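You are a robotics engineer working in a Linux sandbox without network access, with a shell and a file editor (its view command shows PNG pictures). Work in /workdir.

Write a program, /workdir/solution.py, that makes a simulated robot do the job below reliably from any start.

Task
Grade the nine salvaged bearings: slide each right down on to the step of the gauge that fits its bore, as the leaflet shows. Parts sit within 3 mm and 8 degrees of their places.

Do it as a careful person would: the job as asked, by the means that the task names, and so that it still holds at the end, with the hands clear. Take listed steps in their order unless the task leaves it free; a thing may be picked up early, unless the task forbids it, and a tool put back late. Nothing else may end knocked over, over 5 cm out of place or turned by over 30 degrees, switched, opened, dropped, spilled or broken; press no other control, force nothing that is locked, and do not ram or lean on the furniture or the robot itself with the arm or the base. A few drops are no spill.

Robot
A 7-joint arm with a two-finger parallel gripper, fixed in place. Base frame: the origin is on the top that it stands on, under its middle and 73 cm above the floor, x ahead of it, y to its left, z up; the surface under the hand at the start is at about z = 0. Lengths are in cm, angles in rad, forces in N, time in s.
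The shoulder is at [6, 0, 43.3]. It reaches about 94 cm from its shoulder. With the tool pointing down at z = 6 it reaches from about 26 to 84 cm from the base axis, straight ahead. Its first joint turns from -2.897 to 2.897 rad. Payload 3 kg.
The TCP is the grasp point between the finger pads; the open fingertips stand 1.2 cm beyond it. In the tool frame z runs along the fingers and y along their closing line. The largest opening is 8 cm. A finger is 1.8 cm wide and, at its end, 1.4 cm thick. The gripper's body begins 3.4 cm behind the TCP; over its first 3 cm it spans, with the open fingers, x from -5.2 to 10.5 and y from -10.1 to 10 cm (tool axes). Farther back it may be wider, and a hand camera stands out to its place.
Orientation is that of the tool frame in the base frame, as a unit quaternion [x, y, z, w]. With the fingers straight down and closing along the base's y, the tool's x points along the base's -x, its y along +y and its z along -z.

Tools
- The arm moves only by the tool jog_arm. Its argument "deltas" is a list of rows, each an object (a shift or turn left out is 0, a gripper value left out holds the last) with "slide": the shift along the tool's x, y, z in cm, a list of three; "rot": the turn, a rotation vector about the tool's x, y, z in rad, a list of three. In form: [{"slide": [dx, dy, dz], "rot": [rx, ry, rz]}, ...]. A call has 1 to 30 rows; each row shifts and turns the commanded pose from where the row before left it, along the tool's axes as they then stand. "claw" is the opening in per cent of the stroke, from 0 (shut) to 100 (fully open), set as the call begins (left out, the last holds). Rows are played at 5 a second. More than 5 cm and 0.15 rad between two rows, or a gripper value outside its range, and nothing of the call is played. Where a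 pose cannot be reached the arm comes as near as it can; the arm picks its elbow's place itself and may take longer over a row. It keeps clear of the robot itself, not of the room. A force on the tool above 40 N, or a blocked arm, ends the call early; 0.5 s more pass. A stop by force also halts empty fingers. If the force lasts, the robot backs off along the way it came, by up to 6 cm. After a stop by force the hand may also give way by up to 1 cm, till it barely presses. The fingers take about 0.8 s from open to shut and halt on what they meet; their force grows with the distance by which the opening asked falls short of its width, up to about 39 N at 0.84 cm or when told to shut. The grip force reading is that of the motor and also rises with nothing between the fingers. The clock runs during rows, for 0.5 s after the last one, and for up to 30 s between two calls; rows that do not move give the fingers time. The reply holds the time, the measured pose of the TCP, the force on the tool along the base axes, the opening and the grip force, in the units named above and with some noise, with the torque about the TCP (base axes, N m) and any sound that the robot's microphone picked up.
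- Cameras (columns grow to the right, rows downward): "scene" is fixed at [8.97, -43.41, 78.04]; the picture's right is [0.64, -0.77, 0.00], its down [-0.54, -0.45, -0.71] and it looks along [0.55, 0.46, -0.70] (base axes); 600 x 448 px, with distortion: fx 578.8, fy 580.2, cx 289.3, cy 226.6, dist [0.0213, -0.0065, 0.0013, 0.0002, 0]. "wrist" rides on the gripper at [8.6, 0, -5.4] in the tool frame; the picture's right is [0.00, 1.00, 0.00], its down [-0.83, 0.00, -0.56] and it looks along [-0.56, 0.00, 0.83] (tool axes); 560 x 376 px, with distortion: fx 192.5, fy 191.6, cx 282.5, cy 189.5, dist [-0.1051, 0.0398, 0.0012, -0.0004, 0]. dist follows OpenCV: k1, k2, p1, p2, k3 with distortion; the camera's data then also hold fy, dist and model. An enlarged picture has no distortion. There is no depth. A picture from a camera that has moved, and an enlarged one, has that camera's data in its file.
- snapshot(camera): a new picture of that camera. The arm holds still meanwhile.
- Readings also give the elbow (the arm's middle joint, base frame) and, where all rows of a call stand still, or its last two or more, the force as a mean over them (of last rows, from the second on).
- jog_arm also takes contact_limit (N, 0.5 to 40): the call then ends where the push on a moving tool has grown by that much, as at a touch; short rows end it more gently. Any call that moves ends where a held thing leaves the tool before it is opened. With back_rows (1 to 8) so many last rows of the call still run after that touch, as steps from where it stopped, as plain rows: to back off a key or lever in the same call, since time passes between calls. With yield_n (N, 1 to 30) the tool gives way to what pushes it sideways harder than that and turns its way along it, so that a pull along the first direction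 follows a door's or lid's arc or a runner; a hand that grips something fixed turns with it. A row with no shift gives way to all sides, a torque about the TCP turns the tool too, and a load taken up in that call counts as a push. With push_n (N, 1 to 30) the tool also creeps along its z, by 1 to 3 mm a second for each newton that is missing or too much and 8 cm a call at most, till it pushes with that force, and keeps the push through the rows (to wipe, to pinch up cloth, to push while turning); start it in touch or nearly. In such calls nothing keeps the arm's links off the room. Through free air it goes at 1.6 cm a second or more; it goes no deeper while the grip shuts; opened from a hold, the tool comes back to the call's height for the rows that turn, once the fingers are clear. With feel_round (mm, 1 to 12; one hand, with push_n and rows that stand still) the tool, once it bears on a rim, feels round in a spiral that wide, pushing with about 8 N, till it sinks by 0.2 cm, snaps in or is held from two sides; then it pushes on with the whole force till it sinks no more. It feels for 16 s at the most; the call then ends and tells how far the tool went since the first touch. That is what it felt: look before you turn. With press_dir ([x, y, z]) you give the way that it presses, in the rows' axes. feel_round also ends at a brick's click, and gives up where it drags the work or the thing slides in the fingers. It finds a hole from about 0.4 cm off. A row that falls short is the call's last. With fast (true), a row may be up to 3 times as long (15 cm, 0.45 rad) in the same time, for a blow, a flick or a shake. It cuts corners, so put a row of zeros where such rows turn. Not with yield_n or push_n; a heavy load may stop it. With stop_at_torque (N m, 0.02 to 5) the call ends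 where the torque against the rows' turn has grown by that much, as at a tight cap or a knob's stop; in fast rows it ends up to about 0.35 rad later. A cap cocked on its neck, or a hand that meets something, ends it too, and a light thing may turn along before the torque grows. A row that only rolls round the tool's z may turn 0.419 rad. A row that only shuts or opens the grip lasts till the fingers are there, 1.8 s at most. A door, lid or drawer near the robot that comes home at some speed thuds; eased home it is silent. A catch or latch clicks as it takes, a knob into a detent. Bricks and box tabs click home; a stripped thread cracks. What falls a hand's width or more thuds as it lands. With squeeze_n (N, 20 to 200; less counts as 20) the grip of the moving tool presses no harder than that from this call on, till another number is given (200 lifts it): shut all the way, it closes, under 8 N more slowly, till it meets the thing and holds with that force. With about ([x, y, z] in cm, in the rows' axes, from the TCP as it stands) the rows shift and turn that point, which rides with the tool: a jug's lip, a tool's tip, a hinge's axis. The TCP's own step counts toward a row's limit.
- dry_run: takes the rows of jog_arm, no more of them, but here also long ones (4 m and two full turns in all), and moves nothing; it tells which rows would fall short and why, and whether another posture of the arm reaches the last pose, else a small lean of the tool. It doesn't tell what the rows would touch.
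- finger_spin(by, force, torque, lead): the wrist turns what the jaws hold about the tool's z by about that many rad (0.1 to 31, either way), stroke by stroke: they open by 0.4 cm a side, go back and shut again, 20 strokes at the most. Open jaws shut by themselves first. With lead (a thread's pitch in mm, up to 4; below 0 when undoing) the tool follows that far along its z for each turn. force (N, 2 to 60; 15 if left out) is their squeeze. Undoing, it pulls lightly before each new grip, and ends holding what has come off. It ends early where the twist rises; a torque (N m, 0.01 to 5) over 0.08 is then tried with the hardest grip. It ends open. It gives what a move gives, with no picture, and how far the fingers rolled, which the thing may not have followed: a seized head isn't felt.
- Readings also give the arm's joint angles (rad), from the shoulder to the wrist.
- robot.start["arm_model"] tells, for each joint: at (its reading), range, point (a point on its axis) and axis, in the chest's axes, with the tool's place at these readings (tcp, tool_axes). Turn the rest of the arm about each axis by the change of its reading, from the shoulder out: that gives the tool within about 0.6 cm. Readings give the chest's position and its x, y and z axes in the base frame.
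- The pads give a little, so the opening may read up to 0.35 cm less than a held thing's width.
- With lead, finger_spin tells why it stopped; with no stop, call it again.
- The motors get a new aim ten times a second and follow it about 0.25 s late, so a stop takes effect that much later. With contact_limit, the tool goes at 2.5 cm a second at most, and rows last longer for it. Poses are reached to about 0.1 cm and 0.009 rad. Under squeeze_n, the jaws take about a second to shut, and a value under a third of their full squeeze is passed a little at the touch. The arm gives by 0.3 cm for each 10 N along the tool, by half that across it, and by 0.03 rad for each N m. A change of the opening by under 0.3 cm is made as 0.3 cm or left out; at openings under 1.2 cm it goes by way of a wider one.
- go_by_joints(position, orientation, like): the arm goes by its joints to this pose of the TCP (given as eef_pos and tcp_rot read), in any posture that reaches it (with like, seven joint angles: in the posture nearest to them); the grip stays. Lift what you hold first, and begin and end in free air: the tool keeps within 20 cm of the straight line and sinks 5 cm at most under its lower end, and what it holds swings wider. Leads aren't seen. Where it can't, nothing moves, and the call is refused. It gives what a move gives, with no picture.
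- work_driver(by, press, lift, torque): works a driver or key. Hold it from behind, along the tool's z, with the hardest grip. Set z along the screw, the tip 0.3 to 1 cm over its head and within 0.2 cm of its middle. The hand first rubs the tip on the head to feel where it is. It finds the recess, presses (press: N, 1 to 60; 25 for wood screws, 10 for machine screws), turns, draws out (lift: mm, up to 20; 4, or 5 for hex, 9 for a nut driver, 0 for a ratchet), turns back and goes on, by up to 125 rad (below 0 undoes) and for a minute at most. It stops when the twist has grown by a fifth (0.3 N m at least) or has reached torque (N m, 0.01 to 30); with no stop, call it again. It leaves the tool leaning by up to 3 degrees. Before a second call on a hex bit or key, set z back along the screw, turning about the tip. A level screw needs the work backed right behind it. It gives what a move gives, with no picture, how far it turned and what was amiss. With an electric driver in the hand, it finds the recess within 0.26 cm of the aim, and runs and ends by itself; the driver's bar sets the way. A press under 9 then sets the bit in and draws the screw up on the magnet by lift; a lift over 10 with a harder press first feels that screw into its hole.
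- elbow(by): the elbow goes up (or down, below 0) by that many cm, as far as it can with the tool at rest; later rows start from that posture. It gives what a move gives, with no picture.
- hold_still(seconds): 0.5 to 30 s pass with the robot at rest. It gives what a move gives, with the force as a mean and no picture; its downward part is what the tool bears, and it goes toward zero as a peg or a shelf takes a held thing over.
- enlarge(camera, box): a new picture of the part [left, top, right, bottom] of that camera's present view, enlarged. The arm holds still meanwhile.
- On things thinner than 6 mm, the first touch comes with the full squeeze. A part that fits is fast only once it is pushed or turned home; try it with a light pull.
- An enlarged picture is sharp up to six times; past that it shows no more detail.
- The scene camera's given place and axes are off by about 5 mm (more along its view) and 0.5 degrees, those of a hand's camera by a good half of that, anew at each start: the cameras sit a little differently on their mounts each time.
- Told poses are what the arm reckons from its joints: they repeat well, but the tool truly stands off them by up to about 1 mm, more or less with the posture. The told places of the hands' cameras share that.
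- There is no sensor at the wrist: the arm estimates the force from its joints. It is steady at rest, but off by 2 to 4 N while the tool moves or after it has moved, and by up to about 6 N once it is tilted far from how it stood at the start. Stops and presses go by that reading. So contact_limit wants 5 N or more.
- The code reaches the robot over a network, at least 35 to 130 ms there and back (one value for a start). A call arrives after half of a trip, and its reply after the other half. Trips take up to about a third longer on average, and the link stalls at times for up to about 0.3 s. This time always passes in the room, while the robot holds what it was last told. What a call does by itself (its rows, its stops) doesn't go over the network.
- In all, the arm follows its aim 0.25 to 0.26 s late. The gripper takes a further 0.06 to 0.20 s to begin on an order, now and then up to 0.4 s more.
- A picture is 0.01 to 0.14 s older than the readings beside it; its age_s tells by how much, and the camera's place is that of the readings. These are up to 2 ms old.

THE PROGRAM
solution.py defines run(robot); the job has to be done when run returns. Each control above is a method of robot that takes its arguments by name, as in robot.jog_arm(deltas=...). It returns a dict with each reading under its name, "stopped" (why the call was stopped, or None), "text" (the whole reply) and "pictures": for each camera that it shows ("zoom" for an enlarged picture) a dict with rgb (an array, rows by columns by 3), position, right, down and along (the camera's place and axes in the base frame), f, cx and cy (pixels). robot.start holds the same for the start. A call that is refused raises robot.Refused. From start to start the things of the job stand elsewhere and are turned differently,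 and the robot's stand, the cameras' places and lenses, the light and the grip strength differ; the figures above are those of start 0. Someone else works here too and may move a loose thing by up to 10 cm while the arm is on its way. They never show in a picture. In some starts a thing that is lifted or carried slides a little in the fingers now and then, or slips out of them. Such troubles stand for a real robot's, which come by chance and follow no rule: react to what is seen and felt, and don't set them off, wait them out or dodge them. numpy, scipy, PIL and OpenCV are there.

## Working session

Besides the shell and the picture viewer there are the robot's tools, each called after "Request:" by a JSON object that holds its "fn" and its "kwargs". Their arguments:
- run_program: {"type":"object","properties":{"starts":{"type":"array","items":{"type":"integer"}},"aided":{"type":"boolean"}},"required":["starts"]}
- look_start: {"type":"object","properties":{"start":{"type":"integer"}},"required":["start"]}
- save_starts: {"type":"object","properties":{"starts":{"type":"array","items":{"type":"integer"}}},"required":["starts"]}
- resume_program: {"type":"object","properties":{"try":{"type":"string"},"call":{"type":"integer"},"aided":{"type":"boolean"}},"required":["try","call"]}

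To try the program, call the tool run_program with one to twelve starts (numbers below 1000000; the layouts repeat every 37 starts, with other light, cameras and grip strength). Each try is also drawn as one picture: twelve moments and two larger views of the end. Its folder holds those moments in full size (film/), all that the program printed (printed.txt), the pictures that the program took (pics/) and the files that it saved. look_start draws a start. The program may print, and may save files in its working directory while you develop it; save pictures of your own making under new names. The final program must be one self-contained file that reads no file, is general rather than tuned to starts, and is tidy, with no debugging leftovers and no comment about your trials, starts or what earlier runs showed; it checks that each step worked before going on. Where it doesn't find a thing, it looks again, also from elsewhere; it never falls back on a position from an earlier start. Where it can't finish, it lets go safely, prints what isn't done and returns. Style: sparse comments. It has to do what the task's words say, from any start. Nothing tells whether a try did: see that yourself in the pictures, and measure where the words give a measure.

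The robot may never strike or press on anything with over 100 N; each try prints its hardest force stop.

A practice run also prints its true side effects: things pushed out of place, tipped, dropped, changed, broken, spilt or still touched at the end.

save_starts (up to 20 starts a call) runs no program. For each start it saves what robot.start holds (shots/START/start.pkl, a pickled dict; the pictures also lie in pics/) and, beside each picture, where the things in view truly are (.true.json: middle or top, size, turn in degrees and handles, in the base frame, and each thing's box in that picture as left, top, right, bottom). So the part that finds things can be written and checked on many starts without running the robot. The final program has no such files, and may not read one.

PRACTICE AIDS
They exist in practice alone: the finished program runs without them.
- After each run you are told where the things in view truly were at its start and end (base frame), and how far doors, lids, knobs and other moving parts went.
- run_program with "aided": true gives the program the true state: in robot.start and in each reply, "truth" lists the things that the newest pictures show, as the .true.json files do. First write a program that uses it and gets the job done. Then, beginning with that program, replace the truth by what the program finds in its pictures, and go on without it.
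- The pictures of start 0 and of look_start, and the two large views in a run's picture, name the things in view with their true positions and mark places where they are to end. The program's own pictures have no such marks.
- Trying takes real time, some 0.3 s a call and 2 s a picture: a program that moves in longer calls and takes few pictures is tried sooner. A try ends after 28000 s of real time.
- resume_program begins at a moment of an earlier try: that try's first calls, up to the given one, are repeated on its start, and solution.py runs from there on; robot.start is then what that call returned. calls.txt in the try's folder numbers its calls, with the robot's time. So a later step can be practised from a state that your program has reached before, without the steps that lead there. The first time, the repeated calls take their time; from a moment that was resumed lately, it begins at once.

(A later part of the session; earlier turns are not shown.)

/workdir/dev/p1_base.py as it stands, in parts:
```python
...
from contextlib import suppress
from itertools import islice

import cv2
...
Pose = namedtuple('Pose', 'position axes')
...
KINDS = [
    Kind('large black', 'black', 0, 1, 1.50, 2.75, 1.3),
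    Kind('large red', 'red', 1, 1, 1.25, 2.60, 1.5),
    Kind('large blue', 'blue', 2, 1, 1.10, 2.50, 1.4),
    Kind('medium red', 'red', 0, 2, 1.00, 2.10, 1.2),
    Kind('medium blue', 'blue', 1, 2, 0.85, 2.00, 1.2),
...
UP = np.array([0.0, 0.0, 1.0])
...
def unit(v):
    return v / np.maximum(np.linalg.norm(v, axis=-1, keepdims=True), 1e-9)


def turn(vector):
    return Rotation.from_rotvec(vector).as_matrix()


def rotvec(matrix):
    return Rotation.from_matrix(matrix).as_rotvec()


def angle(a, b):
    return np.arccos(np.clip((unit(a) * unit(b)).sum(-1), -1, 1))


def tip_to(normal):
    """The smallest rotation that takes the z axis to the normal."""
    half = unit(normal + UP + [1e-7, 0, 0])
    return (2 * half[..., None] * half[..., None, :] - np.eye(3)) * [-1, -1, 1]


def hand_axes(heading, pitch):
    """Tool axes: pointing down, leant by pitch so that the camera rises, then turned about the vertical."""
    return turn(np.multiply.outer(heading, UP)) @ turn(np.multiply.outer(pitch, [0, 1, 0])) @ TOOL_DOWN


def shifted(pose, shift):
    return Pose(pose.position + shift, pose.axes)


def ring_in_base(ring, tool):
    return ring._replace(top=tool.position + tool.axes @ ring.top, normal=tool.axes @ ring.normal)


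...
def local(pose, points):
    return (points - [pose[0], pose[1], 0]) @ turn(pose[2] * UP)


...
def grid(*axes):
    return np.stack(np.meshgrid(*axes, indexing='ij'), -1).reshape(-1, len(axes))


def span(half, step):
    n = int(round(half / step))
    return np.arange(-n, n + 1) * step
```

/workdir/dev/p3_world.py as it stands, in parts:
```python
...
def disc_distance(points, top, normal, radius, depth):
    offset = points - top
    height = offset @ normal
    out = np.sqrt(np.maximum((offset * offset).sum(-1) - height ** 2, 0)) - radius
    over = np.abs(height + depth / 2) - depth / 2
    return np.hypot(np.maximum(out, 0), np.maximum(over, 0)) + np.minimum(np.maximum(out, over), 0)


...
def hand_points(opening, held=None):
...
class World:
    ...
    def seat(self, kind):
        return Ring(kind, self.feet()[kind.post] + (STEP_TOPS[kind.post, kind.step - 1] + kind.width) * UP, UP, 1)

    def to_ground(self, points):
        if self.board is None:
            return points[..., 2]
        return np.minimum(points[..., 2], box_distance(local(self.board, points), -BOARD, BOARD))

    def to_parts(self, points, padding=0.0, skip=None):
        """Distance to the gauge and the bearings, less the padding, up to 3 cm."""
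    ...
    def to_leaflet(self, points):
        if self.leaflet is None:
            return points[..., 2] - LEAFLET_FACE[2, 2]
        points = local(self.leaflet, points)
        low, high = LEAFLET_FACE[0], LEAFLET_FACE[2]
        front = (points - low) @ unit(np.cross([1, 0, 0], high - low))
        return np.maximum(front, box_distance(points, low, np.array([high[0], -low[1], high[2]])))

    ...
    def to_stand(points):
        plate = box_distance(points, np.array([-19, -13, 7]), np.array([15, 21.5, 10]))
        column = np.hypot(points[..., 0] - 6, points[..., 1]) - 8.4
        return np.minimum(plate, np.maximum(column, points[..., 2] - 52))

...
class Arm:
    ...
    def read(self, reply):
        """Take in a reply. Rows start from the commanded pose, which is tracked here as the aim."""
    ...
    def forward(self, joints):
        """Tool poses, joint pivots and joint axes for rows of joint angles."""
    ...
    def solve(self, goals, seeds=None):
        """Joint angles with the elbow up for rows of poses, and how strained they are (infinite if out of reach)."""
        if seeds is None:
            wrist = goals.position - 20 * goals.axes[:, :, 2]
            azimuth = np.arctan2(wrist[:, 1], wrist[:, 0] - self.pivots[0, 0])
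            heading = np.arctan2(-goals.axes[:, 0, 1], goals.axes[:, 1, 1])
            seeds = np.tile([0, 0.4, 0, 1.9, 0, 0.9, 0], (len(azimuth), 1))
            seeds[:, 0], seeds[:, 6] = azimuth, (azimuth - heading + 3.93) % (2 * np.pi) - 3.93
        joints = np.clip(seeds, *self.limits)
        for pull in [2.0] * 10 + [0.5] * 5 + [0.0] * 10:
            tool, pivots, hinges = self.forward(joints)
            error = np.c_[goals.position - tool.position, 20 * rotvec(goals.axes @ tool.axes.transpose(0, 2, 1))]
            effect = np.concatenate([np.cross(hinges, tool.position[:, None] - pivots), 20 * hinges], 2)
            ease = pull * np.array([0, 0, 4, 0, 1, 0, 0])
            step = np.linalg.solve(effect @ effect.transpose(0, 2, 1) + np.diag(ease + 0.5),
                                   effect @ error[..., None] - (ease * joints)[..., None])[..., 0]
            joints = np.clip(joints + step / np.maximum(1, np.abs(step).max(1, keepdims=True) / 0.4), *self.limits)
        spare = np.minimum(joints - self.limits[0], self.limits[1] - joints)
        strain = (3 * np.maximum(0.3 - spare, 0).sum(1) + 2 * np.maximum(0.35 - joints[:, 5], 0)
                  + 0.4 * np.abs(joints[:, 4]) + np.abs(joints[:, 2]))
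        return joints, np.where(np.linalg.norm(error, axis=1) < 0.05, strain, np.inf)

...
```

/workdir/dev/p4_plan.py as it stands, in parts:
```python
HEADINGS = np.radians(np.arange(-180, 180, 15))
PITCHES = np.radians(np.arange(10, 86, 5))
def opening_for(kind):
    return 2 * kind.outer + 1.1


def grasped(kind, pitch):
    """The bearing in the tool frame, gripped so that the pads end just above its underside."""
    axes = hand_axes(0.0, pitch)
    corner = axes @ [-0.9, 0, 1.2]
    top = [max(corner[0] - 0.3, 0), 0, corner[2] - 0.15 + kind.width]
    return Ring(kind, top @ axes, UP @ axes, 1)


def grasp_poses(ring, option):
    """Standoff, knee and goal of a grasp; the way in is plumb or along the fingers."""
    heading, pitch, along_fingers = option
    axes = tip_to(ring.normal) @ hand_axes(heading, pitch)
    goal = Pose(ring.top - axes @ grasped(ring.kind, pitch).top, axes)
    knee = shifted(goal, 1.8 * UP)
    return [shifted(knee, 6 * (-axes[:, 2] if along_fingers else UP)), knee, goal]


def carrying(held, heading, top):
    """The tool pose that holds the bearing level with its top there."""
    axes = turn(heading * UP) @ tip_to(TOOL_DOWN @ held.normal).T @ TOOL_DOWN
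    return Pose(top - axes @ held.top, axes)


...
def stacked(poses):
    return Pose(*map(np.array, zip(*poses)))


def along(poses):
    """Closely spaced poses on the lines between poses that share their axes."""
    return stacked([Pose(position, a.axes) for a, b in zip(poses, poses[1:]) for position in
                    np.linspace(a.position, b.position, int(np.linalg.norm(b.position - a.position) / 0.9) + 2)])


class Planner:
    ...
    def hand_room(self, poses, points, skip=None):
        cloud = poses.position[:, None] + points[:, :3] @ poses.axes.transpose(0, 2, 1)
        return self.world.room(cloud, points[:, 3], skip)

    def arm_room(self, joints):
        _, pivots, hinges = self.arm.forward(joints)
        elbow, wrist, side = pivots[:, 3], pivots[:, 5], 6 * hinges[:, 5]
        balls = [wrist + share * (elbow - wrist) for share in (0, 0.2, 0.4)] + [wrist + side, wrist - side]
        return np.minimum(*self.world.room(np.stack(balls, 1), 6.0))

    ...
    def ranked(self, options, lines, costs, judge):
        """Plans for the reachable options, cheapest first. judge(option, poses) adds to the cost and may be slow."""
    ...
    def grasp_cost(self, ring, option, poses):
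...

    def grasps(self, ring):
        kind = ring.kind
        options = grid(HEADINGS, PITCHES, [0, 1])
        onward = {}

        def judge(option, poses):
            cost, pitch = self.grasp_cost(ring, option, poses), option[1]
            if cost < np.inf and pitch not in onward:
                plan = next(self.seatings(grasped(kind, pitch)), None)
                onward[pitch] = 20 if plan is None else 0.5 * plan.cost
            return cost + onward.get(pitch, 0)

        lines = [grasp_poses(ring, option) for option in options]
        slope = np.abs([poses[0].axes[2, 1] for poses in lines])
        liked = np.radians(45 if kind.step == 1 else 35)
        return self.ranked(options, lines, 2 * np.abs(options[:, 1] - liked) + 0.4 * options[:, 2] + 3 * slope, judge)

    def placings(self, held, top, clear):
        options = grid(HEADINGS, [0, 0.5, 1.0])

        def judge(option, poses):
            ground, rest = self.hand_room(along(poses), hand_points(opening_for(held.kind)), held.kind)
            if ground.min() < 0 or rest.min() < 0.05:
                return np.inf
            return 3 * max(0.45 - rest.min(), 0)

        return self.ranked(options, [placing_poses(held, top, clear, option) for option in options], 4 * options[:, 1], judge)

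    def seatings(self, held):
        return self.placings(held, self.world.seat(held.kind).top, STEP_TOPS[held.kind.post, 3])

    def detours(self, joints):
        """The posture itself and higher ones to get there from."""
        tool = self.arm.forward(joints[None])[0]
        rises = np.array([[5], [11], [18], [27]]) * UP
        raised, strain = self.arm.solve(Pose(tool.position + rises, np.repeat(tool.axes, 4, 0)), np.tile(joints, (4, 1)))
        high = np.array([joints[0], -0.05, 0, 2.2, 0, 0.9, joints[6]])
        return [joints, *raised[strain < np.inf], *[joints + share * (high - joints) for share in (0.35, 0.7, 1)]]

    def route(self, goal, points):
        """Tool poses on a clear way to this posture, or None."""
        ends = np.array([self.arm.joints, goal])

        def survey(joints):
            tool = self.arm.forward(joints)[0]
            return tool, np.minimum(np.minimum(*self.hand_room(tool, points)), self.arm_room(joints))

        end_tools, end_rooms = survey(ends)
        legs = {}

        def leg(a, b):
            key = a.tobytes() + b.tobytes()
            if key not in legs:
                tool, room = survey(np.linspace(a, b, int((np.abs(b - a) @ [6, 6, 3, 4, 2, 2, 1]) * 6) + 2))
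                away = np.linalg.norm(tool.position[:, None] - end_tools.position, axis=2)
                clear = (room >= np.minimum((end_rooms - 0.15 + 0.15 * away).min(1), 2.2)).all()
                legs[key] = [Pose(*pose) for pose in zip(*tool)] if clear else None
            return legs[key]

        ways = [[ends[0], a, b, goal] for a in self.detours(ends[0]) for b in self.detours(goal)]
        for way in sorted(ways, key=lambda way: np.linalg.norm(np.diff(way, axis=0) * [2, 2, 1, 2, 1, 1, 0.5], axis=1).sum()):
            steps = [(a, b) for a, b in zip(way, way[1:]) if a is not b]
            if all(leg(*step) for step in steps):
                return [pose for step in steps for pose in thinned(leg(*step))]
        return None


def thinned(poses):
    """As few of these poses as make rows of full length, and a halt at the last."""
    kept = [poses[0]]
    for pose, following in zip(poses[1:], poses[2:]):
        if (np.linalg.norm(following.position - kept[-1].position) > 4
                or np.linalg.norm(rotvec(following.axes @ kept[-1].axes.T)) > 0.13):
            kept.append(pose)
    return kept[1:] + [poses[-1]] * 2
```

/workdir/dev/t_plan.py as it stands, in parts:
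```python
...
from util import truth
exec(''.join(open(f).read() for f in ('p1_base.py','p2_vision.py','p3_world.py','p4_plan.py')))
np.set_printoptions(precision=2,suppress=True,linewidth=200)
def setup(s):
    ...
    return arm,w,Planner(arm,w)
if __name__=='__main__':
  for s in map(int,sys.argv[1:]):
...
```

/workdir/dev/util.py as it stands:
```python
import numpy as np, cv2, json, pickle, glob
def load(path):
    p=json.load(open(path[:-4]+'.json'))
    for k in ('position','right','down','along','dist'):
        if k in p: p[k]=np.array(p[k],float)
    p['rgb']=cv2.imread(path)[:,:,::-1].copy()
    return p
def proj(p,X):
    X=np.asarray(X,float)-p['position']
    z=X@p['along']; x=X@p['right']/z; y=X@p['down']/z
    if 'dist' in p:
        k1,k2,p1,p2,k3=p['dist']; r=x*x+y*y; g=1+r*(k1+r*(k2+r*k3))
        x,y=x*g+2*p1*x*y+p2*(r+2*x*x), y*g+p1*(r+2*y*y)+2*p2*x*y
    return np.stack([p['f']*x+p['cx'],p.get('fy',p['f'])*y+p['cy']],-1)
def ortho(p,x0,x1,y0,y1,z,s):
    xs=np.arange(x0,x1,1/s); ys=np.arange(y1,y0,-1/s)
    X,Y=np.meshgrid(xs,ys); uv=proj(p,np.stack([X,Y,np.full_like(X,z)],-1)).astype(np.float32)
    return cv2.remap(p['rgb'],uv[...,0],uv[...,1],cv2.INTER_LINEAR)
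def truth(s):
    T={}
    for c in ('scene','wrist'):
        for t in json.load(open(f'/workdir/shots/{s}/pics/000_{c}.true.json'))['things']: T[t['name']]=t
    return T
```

```bash
cd /workdir; cat > dev/brief.sh <<'P'
#!/bin/bash
for d in /workdir/runs/$1*; do echo "#### $d"; grep -v EXTRA $d/printed.txt | grep -E "STOP|DRY|calibrate|bearing:|=====|Stopped|seated|Error|find_plate|find_leaflet|find_board|NOTE" | sed 's/jog_arm stopped in //; s/: the force on the tool changed by as much as was asked; the commanded po[s]*//; s/array//g' | cut -c1-170; done
P
chmod +x dev/brief.sh; dev/brief.sh 013; grep -v EXTRA runs/013_start9/printed.txt | sed -n '/small black True/,/#67/p' | cut -c1-170
```

```text
#### /workdir/runs/013_start29
  [   2 0.9] find_plate: ('#None', ('ERR', ([ 0.5 , -0.62,  0.  ])), 0.71)
  [   2 0.6] find_plate: ('#None', ('ERR', ([0.12, 0.25, 0.  ])), 0.64)
  [   8 0.8] find_plate: ('#1', ('ERR', ([ 0.  , -0.25,  0.  ])), 0.73)
  [  15 0.3] find_leaflet: (('ERR', ([0.12, 0.62, 0.  ])), 0.61)
  [  37 0.0] calibrate: (([ 0.06,  0.  , -0.3 ]), ([-1.56,  2.22, -0.37]), ('ERR', ([-0.03, -0.02,  0.07])), ([0.08, 0.09, 0.06, 0.09, 0.05, 0.03]))
  [  37 0.1] find_leaflet: (('ERR', ([ 0.  ,  0.12, -0.12])), 0.71)
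  [  37 0.2] find_board: (('ERR', ([ 0.03, -0.14,  0.07])), 0.85)
  [ 116 7.6] grade: ======== large black True [44.5, 2.0, 4.3]
  [ 163 5.9] grade: ======== large red True [53.0, 2.0, 4.4]
large blue bearing: the fingers did not close on it
  [ 232 10.5] grade: ======== large blue True [61.5, 2.0, 4.3]
  [ 274 5.4] grade: ======== medium red True [44.5, 2.0, 6.2]
  [ 320 8.6] grade: ======== medium blue True [53.0, 2.0, 6.4]
  [ 370 7.8] grade: ======== medium black True [61.5, 2.0, 6.3]
  [ 411 6.7] grade: ======== small blue True [44.5, 2.0, 8.0]
  [ 452 6.9] grade: ======== small black True [53.0, 2.0, 8.2]
  [ 496 8.9] grade: ======== small red True [61.5, 2.0, 7.9]
All nine bearings are seated.
#### /workdir/runs/013_start9
  [   2 1.4] find_plate: ('#None', ('ERR', ([ -0.25,  -0.35, 179.84])), 0.75)
  [   3 0.9] find_plate: ('#None', ('ERR', ([ -0.62,  -0.73, 179.84])), 0.72)
  [   9 0.8] find_plate: ('#1', ('ERR', ([  0.12,  -0.35, 179.58])), 0.74)
  [  17 0.3] find_leaflet: (('ERR', ([0.72, 0.21, 0.51])), 0.66)
  [  37 0.1] calibrate: (([ 0.05, -0.  , -0.47]), ([ 4.43,  0.29, -0.04]), ('ERR', ([ 0.01, -0.05, -0.25])), ([0.07, 0.06, 0.16, 0.09, 0.13, 0.13]))
  [  38 0.2] find_leaflet: (('ERR', ([ 0.27, -0.02,  0.29])), 0.66)
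  [  38 0.2] find_board: (('ERR', ([ 0.11, -0.01, -0.13])), 0.88)
  [ 112 7.0] grade: ======== large black True [25.8, -30.1, 4.3]
  [ 153 4.8] grade: ======== large red True [31.8, -36.1, 4.4]
  [ 197 4.0] grade: ======== large blue True [37.8, -42.1, 4.3]
    STOP row 4: the held thing left the tool; the commanded pose is now the measured one [50.57, -51.35, 22.57] [0.0, 1.2, -1.2] 0.0
medium red bearing: it slipped out of the fingers
  [ 266 9.2] grade: ======== medium red True [25.8, -30.1, 6.2]
    STOP row 1: the held thing left the tool; the commanded pose is now the measured one [24.41, -19.41, 5.15] [-1.7, 0.7, -1.8] 0.32
medium blue bearing: it slipped out of the fingers
  [ 344 15.6] grade: ======== medium blue True [31.8, -36.1, 6.4]
  [ 394 10.0] grade: ======== medium black True [37.8, -42.1, 6.3]
  [ 432 6.8] grade: ======== small blue True [25.8, -30.1, 8.0]
  [ 471 7.1] grade: ======== small black True [31.8, -36.1, 8.2]
    STOP row 7 [37.88, -42.09, 10.46] [1.2, -1.3, -0.7] 2.27
    STOP row 6 [37.85, -42.08, 10.5] [0.7, 1.1, 0.9] 2.27
    STOP row 7 [37.91, -42.12, 10.54] [0.4, 0.9, 1.7] 2.27
  [ 589 19.0] grade: ======== small red True [37.8, -42.1, 7.9]
All nine bearings are seated.
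  [ 471 7.1] grade: ======== small black True [31.8, -36.1, 8.2]
  [ 483 5.0] go: cost 1.7 opt [-150.   35.    0.] at [ 18.96 -23.56  10.67] q [-1.18  0.31 -0.05  2.8   1.35  0.63  0.04] plan-q [ 0.14 -0.   -0.13 -0.    0.03  0.04 -0.0
  [ 484 0.6] find_rings: #59 doubt
        small red 0.95 c [ 18.93 -23.48   1.6 ] tilt 0.5 ERR [-0.07  0.02  0.  ]/0
  [ 495 0.6] find_rings: #60 doubt
        small red 0.87 c [ 18.91 -23.49   9.35] tilt 0.6 ERR [0.01 0.01 0.05]/0
  [ 495 0.7] measure_held: top [-0.49 -0.05  0.7 ] pitch 34.6 roll -0.5 w 2.27
  [ 501 0.7] go: cost 0.5 opt [-60.   0.] at [ 39.94 -45.62  12.72] q [-0.89  0.86 -0.07  1.54  0.11  1.34  0.04] plan-q [ 0.06  0.   -0.08 -0.    0.06  0.   -0.04]
  [ 503 0.2] locate_post: #61 post 2 shift [-0.03  0.03  0.03] score 0.82
  [ 506 0.8] find_rings: #62 doubt
        small red 0.92 c [ 37.85 -42.14  10.26] tilt 0.3 ERR [-0.05 -0.04  0.06]/0
  [ 506 0.8] measure_held: top [-0.5  -0.05  0.71] pitch 34.8 roll -0.3 w 2.27
    STOP jog_arm stopped in row 7: the force on the tool changed by as much as was asked; the commanded pos [37.88, -42.09, 10.46] [1.2, -1.3, -0.7] 2.27
  [ 516 0.8] find_rings: #63 doubt
        small red 0.93 c [ 37.84 -42.14   9.24] tilt 0.2 ERR [-0.06 -0.04  0.04]/0
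  [ 516 0.8] measure_held: top [-0.5  -0.05  0.71] pitch 34.6 roll -0.2 w 2.27
  [ 521 0.8] find_rings: #64 doubt
        small red 0.89 c [ 37.85 -42.12  11.56] tilt 0.3 ERR [-0.05 -0.02 -0.04]/0
  [ 521 0.8] measure_held: top [-0.51 -0.05  0.71] pitch 35.0 roll -0.3 w 2.27
  [ 524 0.6] go: cost 0.1 opt [-60.   0.] at [ 39.9  -45.5   12.78] q [-0.88  0.87 -0.08  1.53  0.12  1.36  0.04] plan-q [ 0.08  0.   -0.09 -0.    0.07  0.01 -0.03]
  [ 526 0.2] locate_post: #65 post 2 shift [-0.01  0.01  0.03] score 0.82
  [ 529 0.7] find_rings: #66 doubt
        small red 0.93 c [ 37.84 -42.12  10.25] tilt 0.5 ERR [-0.06 -0.02  0.05]/1
  [ 529 0.7] measure_held: top [-0.5  -0.05  0.71] pitch 34.6 roll -0.2 w 2.27
    STOP jog_arm stopped in row 6: the force on the tool changed by as much as was asked; the commanded pos [37.85, -42.08, 10.5] [0.7, 1.1, 0.9] 2.27
  [ 538 0.8] find_rings: #67 doubt
```

```bash
cd /workdir/dev; cat > t_why.py <<'P'
from t_plan import *
s=int(sys.argv[1]); k=KINDS[int(sys.argv[2])]
arm,w,P=setup(s)
for o in KINDS[:KINDS.index(k)]: w.loose.pop(o,None); w.seated[o]=w.seat(o)
r=w.loose[k]; print(r, w.leaflet, w.gauge)
for af in (0,1):
  print('along fingers',af)
  for pitch in range(-20,91,10):
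    line=''
    for h in range(-180,180,15):
        opt=(np.radians(h),np.radians(pitch),af); poses=grasp_poses(r,opt)
        L=along(poses); pts=hand_points(opening_for(k))
        cloud=L.position[:,None]+pts[:,:3]@poses[0].axes.T
        g=(w.to_ground(cloud)-pts[:,3]).min(); pa=w.to_parts(cloud,pts[:,3],k).min(); st=(w.to_stand(cloud)-0.5-pts[:,3]).min(); lf=(w.to_leaflet(cloud)-1-pts[:,3]).min()
        own=disc_distance(cloud,r.top,r.normal,k.outer,k.width).min()
        j,strain=arm.solve(stacked(poses[-1:])); j0,s0=arm.solve(stacked(poses[:1]),j)
        c=('g' if g<0.05 else '')+('p' if pa<0.05 else '')+('S' if st<0.05 else '')+('L' if lf<0.05 else '')+('o' if own<0.25 else '')+('R' if not np.isfinite(strain[0]+s0[0]) else '')+('A' if min(P.arm_room(j)[0],P.arm_room(j0)[0])<0 else '')
        line+='%-6s'%(c or '..')
    print('%3d'%pitch,line)
print('    '+''.join('%-6d'%h for h in range(-180,180,15)))
P
OMP_NUM_THREADS=1 python3 t_why.py 3 5; python3 - <<'P'
import cv2,numpy as np
a=cv2.imread('/workdir/shots/3/pics/000_scene.png'); b=cv2.imread('/workdir/shots/3/pics/000_wrist.png')
c=cv2.resize(a[60:220,270:430],None,fx=4,fy=4,interpolation=cv2.INTER_CUBIC)
o=np.zeros((640,1800,3),np.uint8); o[:448,:600]=a; o[:640,600:1240]=c; o[:376,1240:]=b
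cv2.imwrite('/tmp/v.png',o)
P
```

```text
Ring(kind=Kind(name='medium black', colour='black', post=2, step=2, bore=0.75, outer=1.75, width=1.1), top=array([ 6.54, 24.14,  1.96]), normal=array([-0.46, -0.46,  0.75]), score=1) [12.6  62.5   0.96] [32.9  42.1   0.79]
along fingers 0
-20 gSoRA gSoRA gSRA  SRA   gS    gSo   gSo   gSo   gSo   gSo   gSo   gSo   gSoR  gSoR  gSRA  gSRA  gSRA  gSoRA gSoRA gSoRA gSoRA gSoRA gSoRA gSoRA 
-10 gSoR  gSR   gSR   S     gS    gSo   gSo   gSo   gSo   gSo   gSo   gSoR  gSoR  gSoR  gSR   gSRA  gSRA  gSoRA gSoRA gSoRA gSoRA gSoR  gSoR  gSoR  
  0 gSoR  gSR   SR    SR    SR    gSoR  gSoR  gSoR  gSoR  gSoR  gSoR  gSoR  gSoRA gSoRA gSRA  gSRA  gSRA  gSoRA gSoRA gSoRA gSoR  gSoR  gSoR  gSoR  
 10 gSo   gSR   SR    SR    SR    gSoR  gSoR  gSoR  gSoR  gSoR  gSoR  gSoRA gSoRA gSoRA gSRA  SRA   gSRA  gSRA  gSoR  gSoR  gSoR  gSo   gSo   gSo   
 20 gSo   gSo   gS    gSA   gSRA  gSoRA gSoR  gSoR  gSoR  gSoR  gSoRA gSoRA gSoRA gSRA  SRA   SRA   SRA   gSR   gSoR  gSoR  gSo   gSo   gSo   gSo   
 30 gSo   gSoA  gSA   gSA   gSA   gSoRA gSoRA gSoRA gSoRA gSoRA gSoRA gSoRA gSoRA gSRA  SRA   SRA   SRA   gSR   gSoR  gSo   gSo   gSo   gSo   gSo   
 40 gSoA  gSA   gSA   gSA   gSA   gSA   gSoRA gSoRA gSoRA gSoRA gSoRA gSoRA gSoRA gSRA  SRA   SRA   SR    gSR   gSo   gSo   gSo   gSo   gSo   gSo   
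 50 gSoA  gSA   gSA   gSRA  gSRA  gSA   gSoA  gSoRA gSoRA gSoRA gSoR  gSoR  gSoR  gSo   SRA   SR    SR    gSo   gSo   gSo   gSo   gSo   gSo   gSoA  
 60 gSA   gSA   gSA   gSRA  gSRA  gSA   gSA   gSoRA gSoRA gSoRA gSoRA gSoR  gSo   gSo   S     S     S     gSo   gSo   gSo   gSo   gSo   gSoA  gSoA  
 70 gSoA  gSA   gSA   gSRA  gSRA  gSA   gSoRA gSoA  gSoRA gSoA  gSoA  gSo   gSo   gS    S     S     S     gS    gSLo  gSo   gSoA  gSo   gSoA  gSoA  
 80 gSoA  gSA   gSA   gSA   gSA   gSRA  gSoRA gSoA  gSoA  gSoA  gSo   gSo   gSo   gS    gS    S     gS    gS    gLo   gSLoA gSoA  gSo   gSoA  gSoA  
 90 gSoA  gSoA  gSoRA gSoRA gSoRA gSoRA gSoRA gSoRA gSoA  gSoA  gSo   gSo   gSo   gS    gS    gS    gS    gSA   gLoA  gLoA  gSLoA gSoA  gSo   gSoA  
along fingers 1
-20 gSoRA gSoRA gSRA  SRA   gS    gSo   gSo   gSo   gSo   gSo   gSo   gSo   gSoR  gSoR  gSRA  gSRA  gSRA  gSoRA gSoRA gSoRA gSoRA gSoRA gSoRA gSoRA 
-10 gSoR  gSR   gSR   SR    gS    gSo   gSo   gSo   gSo   gSo   gSo   gSoR  gSoR  gSoR  gSR   gSRA  gSRA  gSoRA gSoRA gSoRA gSoRA gSoR  gSoR  gSoR  
  0 gSoR  gSR   SR    SR    SR    gSoR  gSoR  gSoR  gSoR  gSoR  gSoR  gSoR  gSoRA gSoRA gSRA  gSRA  gSRA  gSoRA gSoRA gSoRA gSoR  gSoR  gSoR  gSoR  
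 10 gSo   gS    S     SA    SA    gSoRA gSoR  gSoR  gSoR  gSoR  gSoR  gSoRA gSoRA gSoRA gSRA  SRA   gSRA  gSRA  gSoR  gSoR  gSoR  gSo   gSo   gSo   
 20 gSo   gSo   gS    gSA   gSA   gSoA  gSoRA gSoRA gSoR  gSoR  gSoRA gSoRA gSoRA gSRA  SRA   SRA   SRA   gSR   gSoR  gSoR  gSo   gSo   gSo   gSo   
 30 gSo   gSoA  gSA   gSA   gSA   gSoA  gSoA  gSoRA gSoRA gSoRA gSoRA gSoRA gSoRA gSRA  SRA   SRA   SRA   gSR   gSoR  gSo   gSo   gSo   gSo   gSo   
 40 gSoA  gSA   gSA   gSA   gSA   gSA   gSoA  gSoA  gSoRA gSoRA gSoRA gSoRA gSoRA gSRA  SRA   SRA   SR    gSR   gSo   gSo   gSo   gSo   gSo   gSo   
 50 gSoA  gSA   gSA   gSRA  gSRA  gSRA  gSoRA gSoRA gSoRA gSoRA gSoRA gSoR  gSoR  gSo   SRA   SR    SR    gSo   gSo   gSo   gSo   gSo   gSo   gSoA  
 60 gSA   gSA   gSA   gSRA  gSRA  gSRA  gSRA  gSoRA gSoA  gSoA  gSoA  gSo   gSo   gSo   S     S     S     gSo   gSo   gSo   gSo   gSo   gSoA  gSoA  
 70 gSoA  gSA   gSA   gSRA  gSRA  gSRA  gSoRA gSoA  gSoA  gSoA  gSoA  gSo   gSo   gS    S     S     S     gS    gSLo  gSoA  gSoA  gSo   gSoA  gSoA  
 80 gSoA  gSA   gSA   gSA   gSRA  gSRA  gSoRA gSoA  gSoA  gSoA  gSo   gSo   gSo   gS    gS    S     gS    gS    gLo   gSLoA gSoA  gSo   gSoA  gSoA  
 90 gSoA  gSA   gSRA  gSRA  gSRA  gSRA  gSoRA gSoRA gSoA  gSoA  gSo   gSo   gSo   gS    gS    gS    gSL   gLA   gLoA  gLoA  gLoA  gSoA  gSo   gSoA  
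    -180  -165  -150  -135  -120  -105  -90   -75   -60   -45   -30   -15   0     15    30    45    60    75    90    105   120   135   150   165   
```

View /tmp/v.png

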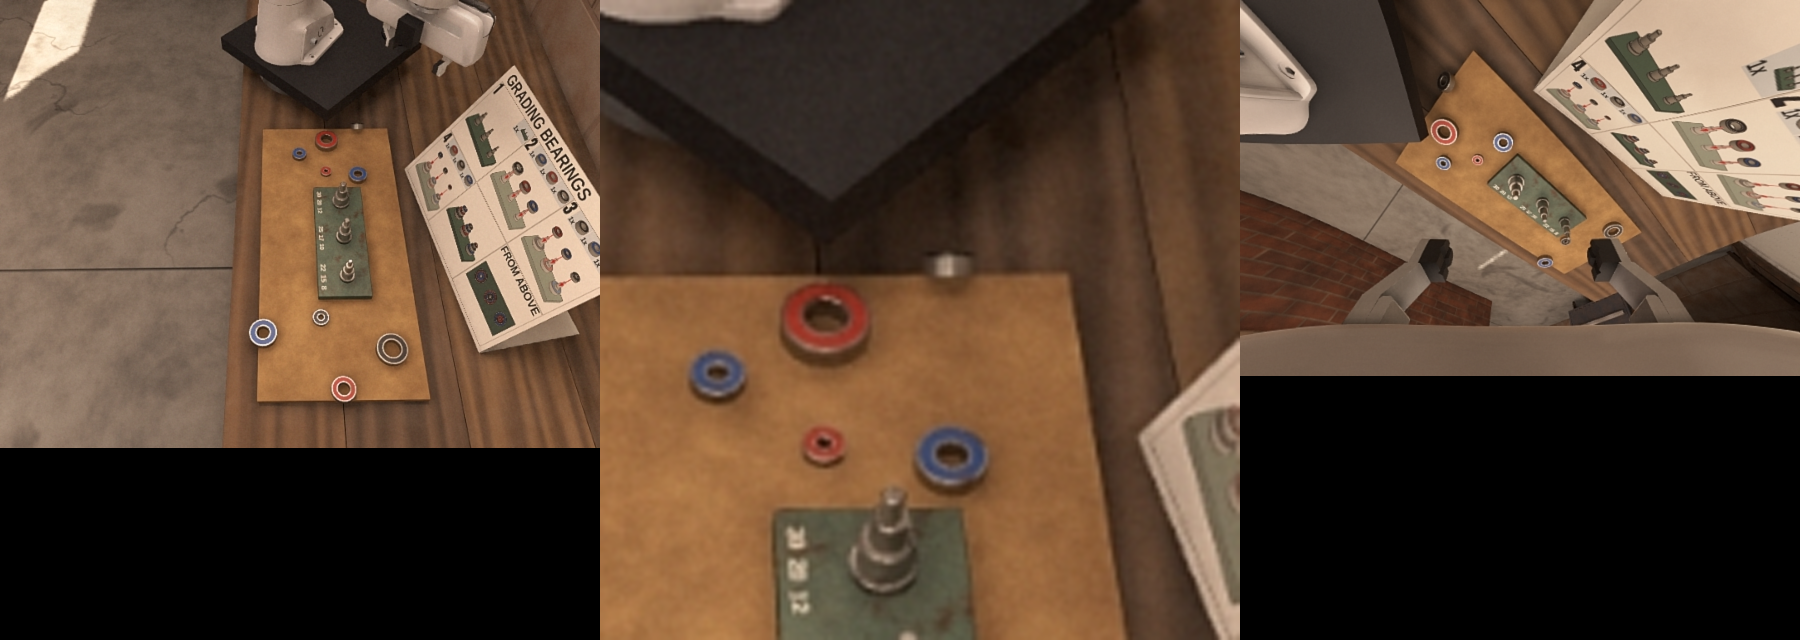

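```bash
cd /workdir/dev; cp -r /workdir/dev /workdir/dev_bak1; python3 - <<'P'
s=open('p4_plan.py').read()

old=s[s.index("def grasp_poses(ring, option):"):s.index("def carrying(")]
new='''def way_in(goal, along_fingers):
    """Standoff, knee and goal of a grasp; the way in is plumb or along the fingers."""
    knee = shifted(goal, 1.8 * UP)
    return [shifted(knee, 6 * (-goal.axes[:, 2] if along_fingers else UP)), knee, goal]


def square_grasp(ring, option):
    heading, pitch, along_fingers = option
    axes = tip_to(ring.normal) @ hand_axes(heading, pitch)
    return way_in(Pose(ring.top - axes @ grasped(ring.kind, pitch).top, axes), along_fingers)


def skew_grasp(ring, option):
    """A grasp by two opposite points of the rims, for a leaning bearing that leaves no room for a square one."""
    heading, pitch, along_fingers, roll = option
    axes = turn(heading * UP) @ turn([roll, 0, 0]) @ hand_axes(0.0, pitch)
    kind, normal = ring.kind, ring.normal @ axes
    contact = kind.outer * unit([0, 1, 0] - normal[1] * normal) + np.sign(normal[1]) * kind.width / 2 * normal
    inside = np.array([abs(contact[0]) - 0.65, 0, 0.95 - abs(contact[2])])
    return way_in(Pose(middle_of(ring) - axes @ inside, axes), along_fingers)


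'''
s=s.replace(old,new)

old=s[s.index("    def grasps(self, ring):"):s.index("    def placings(")]
new='''    def square_grasps(self, ring):
        kind = ring.kind
        options = grid(HEADINGS, PITCHES, [0, 1])
        onward = {}

        def judge(option, poses):
            cost, pitch = self.grasp_cost(ring, option, poses), option[1]
            if cost < np.inf and pitch not in onward:
                plan = next(self.seatings(grasped(kind, pitch)), None)
                onward[pitch] = 20 if plan is None else 0.5 * plan.cost
            return cost + onward.get(pitch, 0)

        lines = [square_grasp(ring, option) for option in options]
        slope = np.abs([poses[0].axes[2, 1] for poses in lines])
        liked = np.radians(45 if kind.step == 1 else 35)
        return self.ranked(options, lines, 2 * np.abs(options[:, 1] - liked) + 0.4 * options[:, 2] + 3 * slope, judge)

    def skew_grasps(self, ring):
        options = grid(HEADINGS, PITCHES[:10], [0, 1], np.radians(span(15, 7.5)))
        lines = [skew_grasp(ring, option) for option in options]
        skew = np.abs([poses[0].axes[:, 1] @ ring.normal for poses in lines])
        return self.ranked(options, lines, np.where(skew < 0.5, 8 * skew, np.inf), partial(self.grasp_cost, ring))

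'''
s=s.replace(old,new)

old=s[s.index("    def route(self, goal, points):"):s.index("def thinned(")]
new='''    def straightened(self, joints):
        """Postures between the same ends that keep the tool on a line and its tilt steady, or None."""
        position, axes = self.arm.forward(joints)[0]
        share = np.linspace(0, 1, len(joints))[:, None]
        swing = np.diff(np.unwrap(heading_of(axes))).sum() * UP
        rest = rotvec(axes[0].T @ turn(-swing) @ axes[-1])
        line = Pose(position[0] + share * (position[-1] - position[0]), turn(share * swing) @ axes[0] @ turn(share * rest))
        joints, strain = self.arm.solve(line, joints)
        return joints if strain.max() < np.inf and np.abs(np.diff(joints[1:], axis=0)).max(initial=0) < 0.3 else None

    def route(self, goal, points, straight):
        """Tool poses on a clear way to this posture, or None."""
        ends = np.array([self.arm.joints, goal])

        def survey(joints):
            tool = self.arm.forward(joints)[0]
            return tool, np.minimum(np.minimum(*self.hand_room(tool, points)), self.arm_room(joints))

        end_tools, end_rooms = survey(ends)

        @cache
        def leg(a, b):
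            joints = np.linspace(a, b, int(np.abs(np.subtract(b, a)) @ [36, 36, 18, 24, 12, 12, 6]) + 2)
            joints = self.straightened(joints) if straight else joints
            if joints is None:
                return None
            tool, room = survey(joints)
            away = np.linalg.norm(tool.position[:, None] - end_tools.position, axis=2)
            clear = (room >= np.minimum((end_rooms - 0.15 + 0.15 * away).min(1), 2.2)).all()
            return thinned([Pose(*pose) for pose in zip(*tool)]) if clear else None

        count = 3 if straight else None
        ways = np.array([[ends[0], a, b, goal] for a, b in product(self.detours(ends[0])[:count], self.detours(goal)[:count])])
        for way in ways[np.linalg.norm(np.diff(ways, axis=1) * [2, 2, 1, 2, 1, 1, 0.5], axis=2).sum(1).argsort()]:
            steps = [(tuple(a), tuple(b)) for a, b in zip(way, way[1:]) if (a != b).any()]
            if all(leg(*step) for step in steps):
                return [pose for step in steps for pose in leg(*step)]
        return None


'''
s=s.replace(old,new)
open('p4_plan.py','w').write(s)

s=open('p1_base.py').read()
s=s.replace("from itertools import islice\n","from functools import cache, partial\nfrom itertools import chain, islice, product\n")
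s=s.replace('''def shifted(pose, shift):''','''def heading_of(axes):
    return np.arctan2(-axes[..., 0, 1], axes[..., 1, 1])


def shifted(pose, shift):''')
s=s.replace('''def ring_in_base(''','''def middle_of(ring):
    return ring.top - ring.kind.width / 2 * ring.normal


def ring_in_base(''')
open('p1_base.py','w').write(s)

s=open('p3_world.py').read()
s=s.replace("""            heading = np.arctan2(-goals.axes[:, 0, 1], goals.axes[:, 1, 1])
""","").replace("(azimuth - heading + 3.93)","(azimuth - heading_of(goals.axes) + 3.93)")
open('p3_world.py','w').write(s)

s=open('t_plan.py').read()
s=s[:s.index("if __name__")]+'''def rte(P,j,pts):
    r=P.route(j,pts,True)
    return (r,'S') if r else (P.route(j,pts,False),'j')
if __name__=='__main__':
  for s in map(int,sys.argv[1:]):
    arm,w,P=setup(s); print('start',s,'gauge',w.gauge)
    for k in KINDS:
        if k not in w.loose: continue
        r=w.loose[k]; t=time.time(); rt=None
        for n,g in enumerate(islice(chain(P.square_grasps(r),P.skew_grasps(r)),25)):
            t1=time.time(); rt,m1=rte(P,g.joints,hand_points(opening_for(k)))
            if rt: break
        if rt is None: print('  ',k.name,'NO GRASP',r.top,r.normal); del w.loose[k]; continue
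        t2=time.time(); arm.joints=g.joints; del w.loose[k]
        if len(g.option)==4: print('  ',k.name,'SKEW',n,g.cost,np.degrees(g.option),g.poses[-1].axes[:,1]@r.normal,t1-t); w.seated[k]=w.seat(k); continue
        h=grasped(k,g.option[1]); rt2=None
        for n2,p in enumerate(islice(P.seatings(h),25)):
            t3=time.time(); rt2,m2=rte(P,p.joints,hand_points(2*k.outer,h)); t4=time.time()
            if rt2: break
        if rt2 is None: print('  ',k.name,'NO PLACE'); continue
        arm.joints=p.joints
        w.seated[k]=w.seat(k)
        path=np.array([local(w.board,x.position) for x in rt2])
        print('   %-12s'%k.name,r.top,'tilt %2.0f'%np.degrees(angle(r.normal,UP)),'grasp#%d %.1f'%(n,g.cost),np.degrees(g.option[:2]).round(),g.option[2],m1,len(rt),'| place#%d'%n2,('%.1f'%p.cost,round(np.degrees(p.option[0]-w.gauge[2])),float(p.option[1])),m2,len(rt2),'maxz %.0f miny %.0f'%(path[:,2].max(),path[:,1].min()),'t %.1f %.1f %.1f %.1f'%(t1-t,t2-t1,t3-t2,t4-t3),flush=True)
'''
open('t_plan.py','w').write(s)
P
python3 --version
(OMP_NUM_THREADS=1 timeout 550 python3 t_plan.py 3 0 > /tmp/a.txt 2>&1 &  OMP_NUM_THREADS=1 timeout 550 python3 t_plan.py 9 25 > /tmp/b.txt 2>&1; wait); cat /tmp/a.txt /tmp/b.txt
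```

```text
Python 3.13.15
start 3 gauge [32.9  42.1   0.79]
   large black  [43.3 63.   2.5] tilt  0 grasp#0 1.9 [-45.  45.] 0.0 S 14 | place#0 ('1.2', 90, 0.0) S 36 maxz 16 miny 7 t 10.0 0.3 0.4 0.6
   large red    [15.6 22.6  2.7] tilt  0 grasp#0 1.3 [90. 45.] 1.0 S 12 | place#0 ('0.9', 90, 0.0) S 13 maxz 18 miny 3 t 7.0 0.4 0.5 0.3
   large blue   [57.1 44.9  2.6] tilt  0 grasp#0 1.1 [120.  45.] 0.0 S 12 | place#0 ('0.4', 45, 0.0) S 7 maxz 13 miny -10 t 2.9 0.4 0.3 0.2
   medium red   [54.4 61.5  2.4] tilt  0 grasp#0 1.3 [-135.   20.] 0.0 S 28 | place#0 ('0.5', 15, 0.0) S 35 maxz 22 miny 0 t 3.2 0.2 0.2 0.6
   medium blue  [18.  33.9  2.4] tilt  0 grasp#0 1.2 [60. 15.] 0.0 S 9 | place#0 ('0.2', 15, 0.0) S 14 maxz 24 miny 4 t 5.5 0.4 0.2 0.4
   medium black SKEW 2 3.7694130029579 [75.  45.   0.  -7.5] 0.2267138087867931 22.884363651275635
   small blue   [22.5 20.8  2.2] tilt  0 grasp#0 0.3 [45. 35.] 0.0 S 12 | place#0 ('0.2', 15, 0.0) S 10 maxz 18 miny -5 t 2.3 0.6 0.2 0.4
   small black  [47.6 50.2  2.1] tilt  0 grasp#0 0.5 [45. 30.] 0.0 S 10 | place#0 ('0.2', 15, 0.0) S 8 maxz 16 miny -3 t 2.0 0.4 0.2 0.4
   small red    [21.9 28.3  2. ] tilt  0 grasp#0 2.2 [105.  20.] 0.0 S 11 | place#0 ('0.4', 15, 0.0) S 15 maxz 24 miny -0 t 9.8 0.4 0.2 0.7
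start 0 gauge [58.   6.5  0. ]
   large black  [79.2 17.6  2.5] tilt  0 grasp#0 2.0 [-105.   45.] 0.0 S 18 | place#0 ('1.3', -90, 0.0) S 13 maxz 16 miny -3 t 10.2 0.4 0.5 0.5
   large red    [31.4  1.4  2.7] tilt  0 grasp#0 0.8 [ 0. 45.] 0.0 S 19 | place#0 ('1.0', 90, 0.0) S 18 maxz 18 miny -3 t 4.6 0.2 0.5 0.5
   large blue   [72.4 -8.2  2.6] tilt  0 grasp#0 1.1 [75. 45.] 0.0 S 11 | place#0 ('0.6', 60, 0.0) S 11 maxz 18 miny -10 t 4.9 0.4 0.3 0.3
   medium red   [84.5  4.5  2.4] tilt  0 grasp#0 1.2 [-180.   20.] 0.0 S 18 | place#0 ('0.5', 15, 0.0) S 33 maxz 22 miny -1 t 3.0 0.2 0.2 0.6
   medium blue  [40.3 11.1  2.4] tilt  0 grasp#0 0.5 [15. 25.] 0.0 S 9 | place#0 ('0.2', 0, 0.0) S 12 maxz 18 miny 2 t 2.8 0.4 0.2 0.4
   medium black [27.7 12.   2.3] tilt  0 grasp#0 0.5 [30. 35.] 0.0 S 14 | place#0 ('0.5', 0, 0.0) S 17 maxz 18 miny 2 t 2.3 0.4 0.3 0.6
   small blue   [41.2 -0.8  2.2] tilt  0 grasp#0 1.2 [-60.  35.] 0.0 S 13 | place#0 ('0.3', 0, 0.0) S 14 maxz 18 miny -5 t 4.2 0.6 0.2 0.4
   small black  [74.2  2.1  2.1] tilt  0 grasp#0 0.7 [ 0. 20.] 0.0 S 11 | place#0 ('0.2', 0, 0.0) S 7 maxz 16 miny -3 t 1.9 0.4 0.2 0.4
   small red    [40.5  4.5  2. ] tilt  0 grasp#0 1.7 [-105.   35.] 0.0 S 22 | place#0 ('0.6', 0, 0.0) S 21 maxz 24 miny -0 t 7.0 0.5 0.2 0.6
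start 9 gauge [ 31.5  -36.4   -0.79]
   large black  [ 53.3 -46.1   2.5] tilt  0 grasp#0 1.7 [30. 45.] 0.0 S 16 | place#0 ('1.3', -90, 0.0) S 32 maxz 16 miny -3 t 10.3 0.3 0.5 0.6
   large red    [  9.6 -21.4   2.7] tilt  0 grasp#0 0.9 [-105.   45.] 0.0 S 6 | place#0 ('0.9', -90, 0.0) S 9 maxz 13 miny -3 t 3.9 0.2 0.4 0.2
   large blue   [ 38.  -63.8   2.6] tilt  0 grasp#0 1.2 [-165.   45.] 0.0 S 8 | place#0 ('0.4', -15, 0.0) S 17 maxz 13 miny -12 t 3.1 0.3 0.2 0.2
   medium red   [ 49.1 -55.1   2.4] tilt  0 grasp#0 0.9 [-120.   30.] 0.0 S 10 | place#0 ('0.4', -15, 0.0) S 14 maxz 22 miny 1 t 3.2 0.2 0.2 0.6
   medium blue  [ 24.5 -19.4   2.4] tilt  0 grasp#0 0.5 [-45.  30.] 0.0 S 9 | place#0 ('0.2', -15, 0.0) S 11 maxz 18 miny 1 t 2.6 0.3 0.2 0.4
   medium black [ 16.5 -11.6   2.3] tilt  0 grasp#0 2.0 [-15.  45.] 1.0 S 13 | place#0 ('0.4', 0, 0.0) S 14 maxz 18 miny 2 t 5.1 0.4 0.2 0.6
   small blue   [ 13.4 -29.8   2.2] tilt  0 grasp#0 0.8 [-105.   35.] 0.0 S 13 | place#0 ('0.2', -15, 0.0) S 11 maxz 18 miny -6 t 3.0 0.5 0.2 0.4
   small black  [ 40.4 -51.8   2.1] tilt  0 grasp#0 0.3 [-60.  35.] 0.0 S 11 | place#0 ('0.2', -15, 0.0) S 8 maxz 16 miny -3 t 2.0 0.4 0.2 0.4
   small red    [ 19.  -23.5   2. ] tilt  0 grasp#0 1.7 [-150.   35.] 0.0 S 18 | place#0 ('0.5', -15, 0.0) S 20 maxz 24 miny 1 t 6.1 0.7 0.3 0.6
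start 25 gauge [58.12 11.5  -0.  ]
   large black  [76.5 20.9  2.5] tilt  0 grasp#0 3.1 [-90.  30.] 0.0 S 19 | place#0 ('3.1', 30, 0.5) S 23 maxz 16 miny 4 t 12.8 0.7 0.6 0.4
   large red    [35.7 11.1  2.7] tilt  0 grasp#0 1.2 [-30.  45.] 0.0 S 14 | place#0 ('1.0', 90, 0.0) S 26 maxz 18 miny 1 t 7.7 0.3 0.5 0.5
   large blue   [82.1 -0.4  2.6] tilt  0 grasp#0 1.5 [120.  45.] 0.0 S 12 | place#0 ('0.7', 60, 0.0) S 10 maxz 13 miny -9 t 4.7 0.5 0.2 0.2
   medium red   [84.5  9.5  2.4] tilt  0 grasp#0 1.3 [-180.   20.] 0.0 S 20 | place#0 ('0.5', 15, 0.0) S 33 maxz 22 miny -1 t 2.8 0.2 0.3 0.6
   medium blue  [38.8 20.8  2.4] tilt  0 grasp#0 0.5 [60. 35.] 0.0 S 12 | place#0 ('0.3', 30, 0.0) S 11 maxz 18 miny 4 t 2.9 0.3 0.3 0.4
   medium black [27.9  25.67  1.8 ] tilt 29 grasp#1 3.0 [-75.  50.] 0.0 S 21 | place#0 ('1.0', -45, 0.0) S 16 maxz 18 miny -1 t 11.6 0.5 0.3 0.5
   small blue   [38.9 -3.1  2.2] tilt  0 grasp#0 0.6 [ 0. 35.] 0.0 S 11 | place#0 ('0.2', 15, 0.0) S 10 maxz 18 miny -10 t 2.3 0.3 0.2 0.5
   small black  [76.6 14.2  2.1] tilt  0 grasp#0 1.0 [90. 35.] 0.0 S 17 | place#0 ('0.3', 15, 0.0) S 16 maxz 16 miny 3 t 2.5 0.4 0.2 0.4
   small red    [41.9 12.2  2. ] tilt  0 grasp#0 1.9 [150.  35.] 0.0 S 26 | place#0 ('0.7', 30, 0.0) S 23 maxz 24 miny 2 t 8.6 0.8 0.2 0.9
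```

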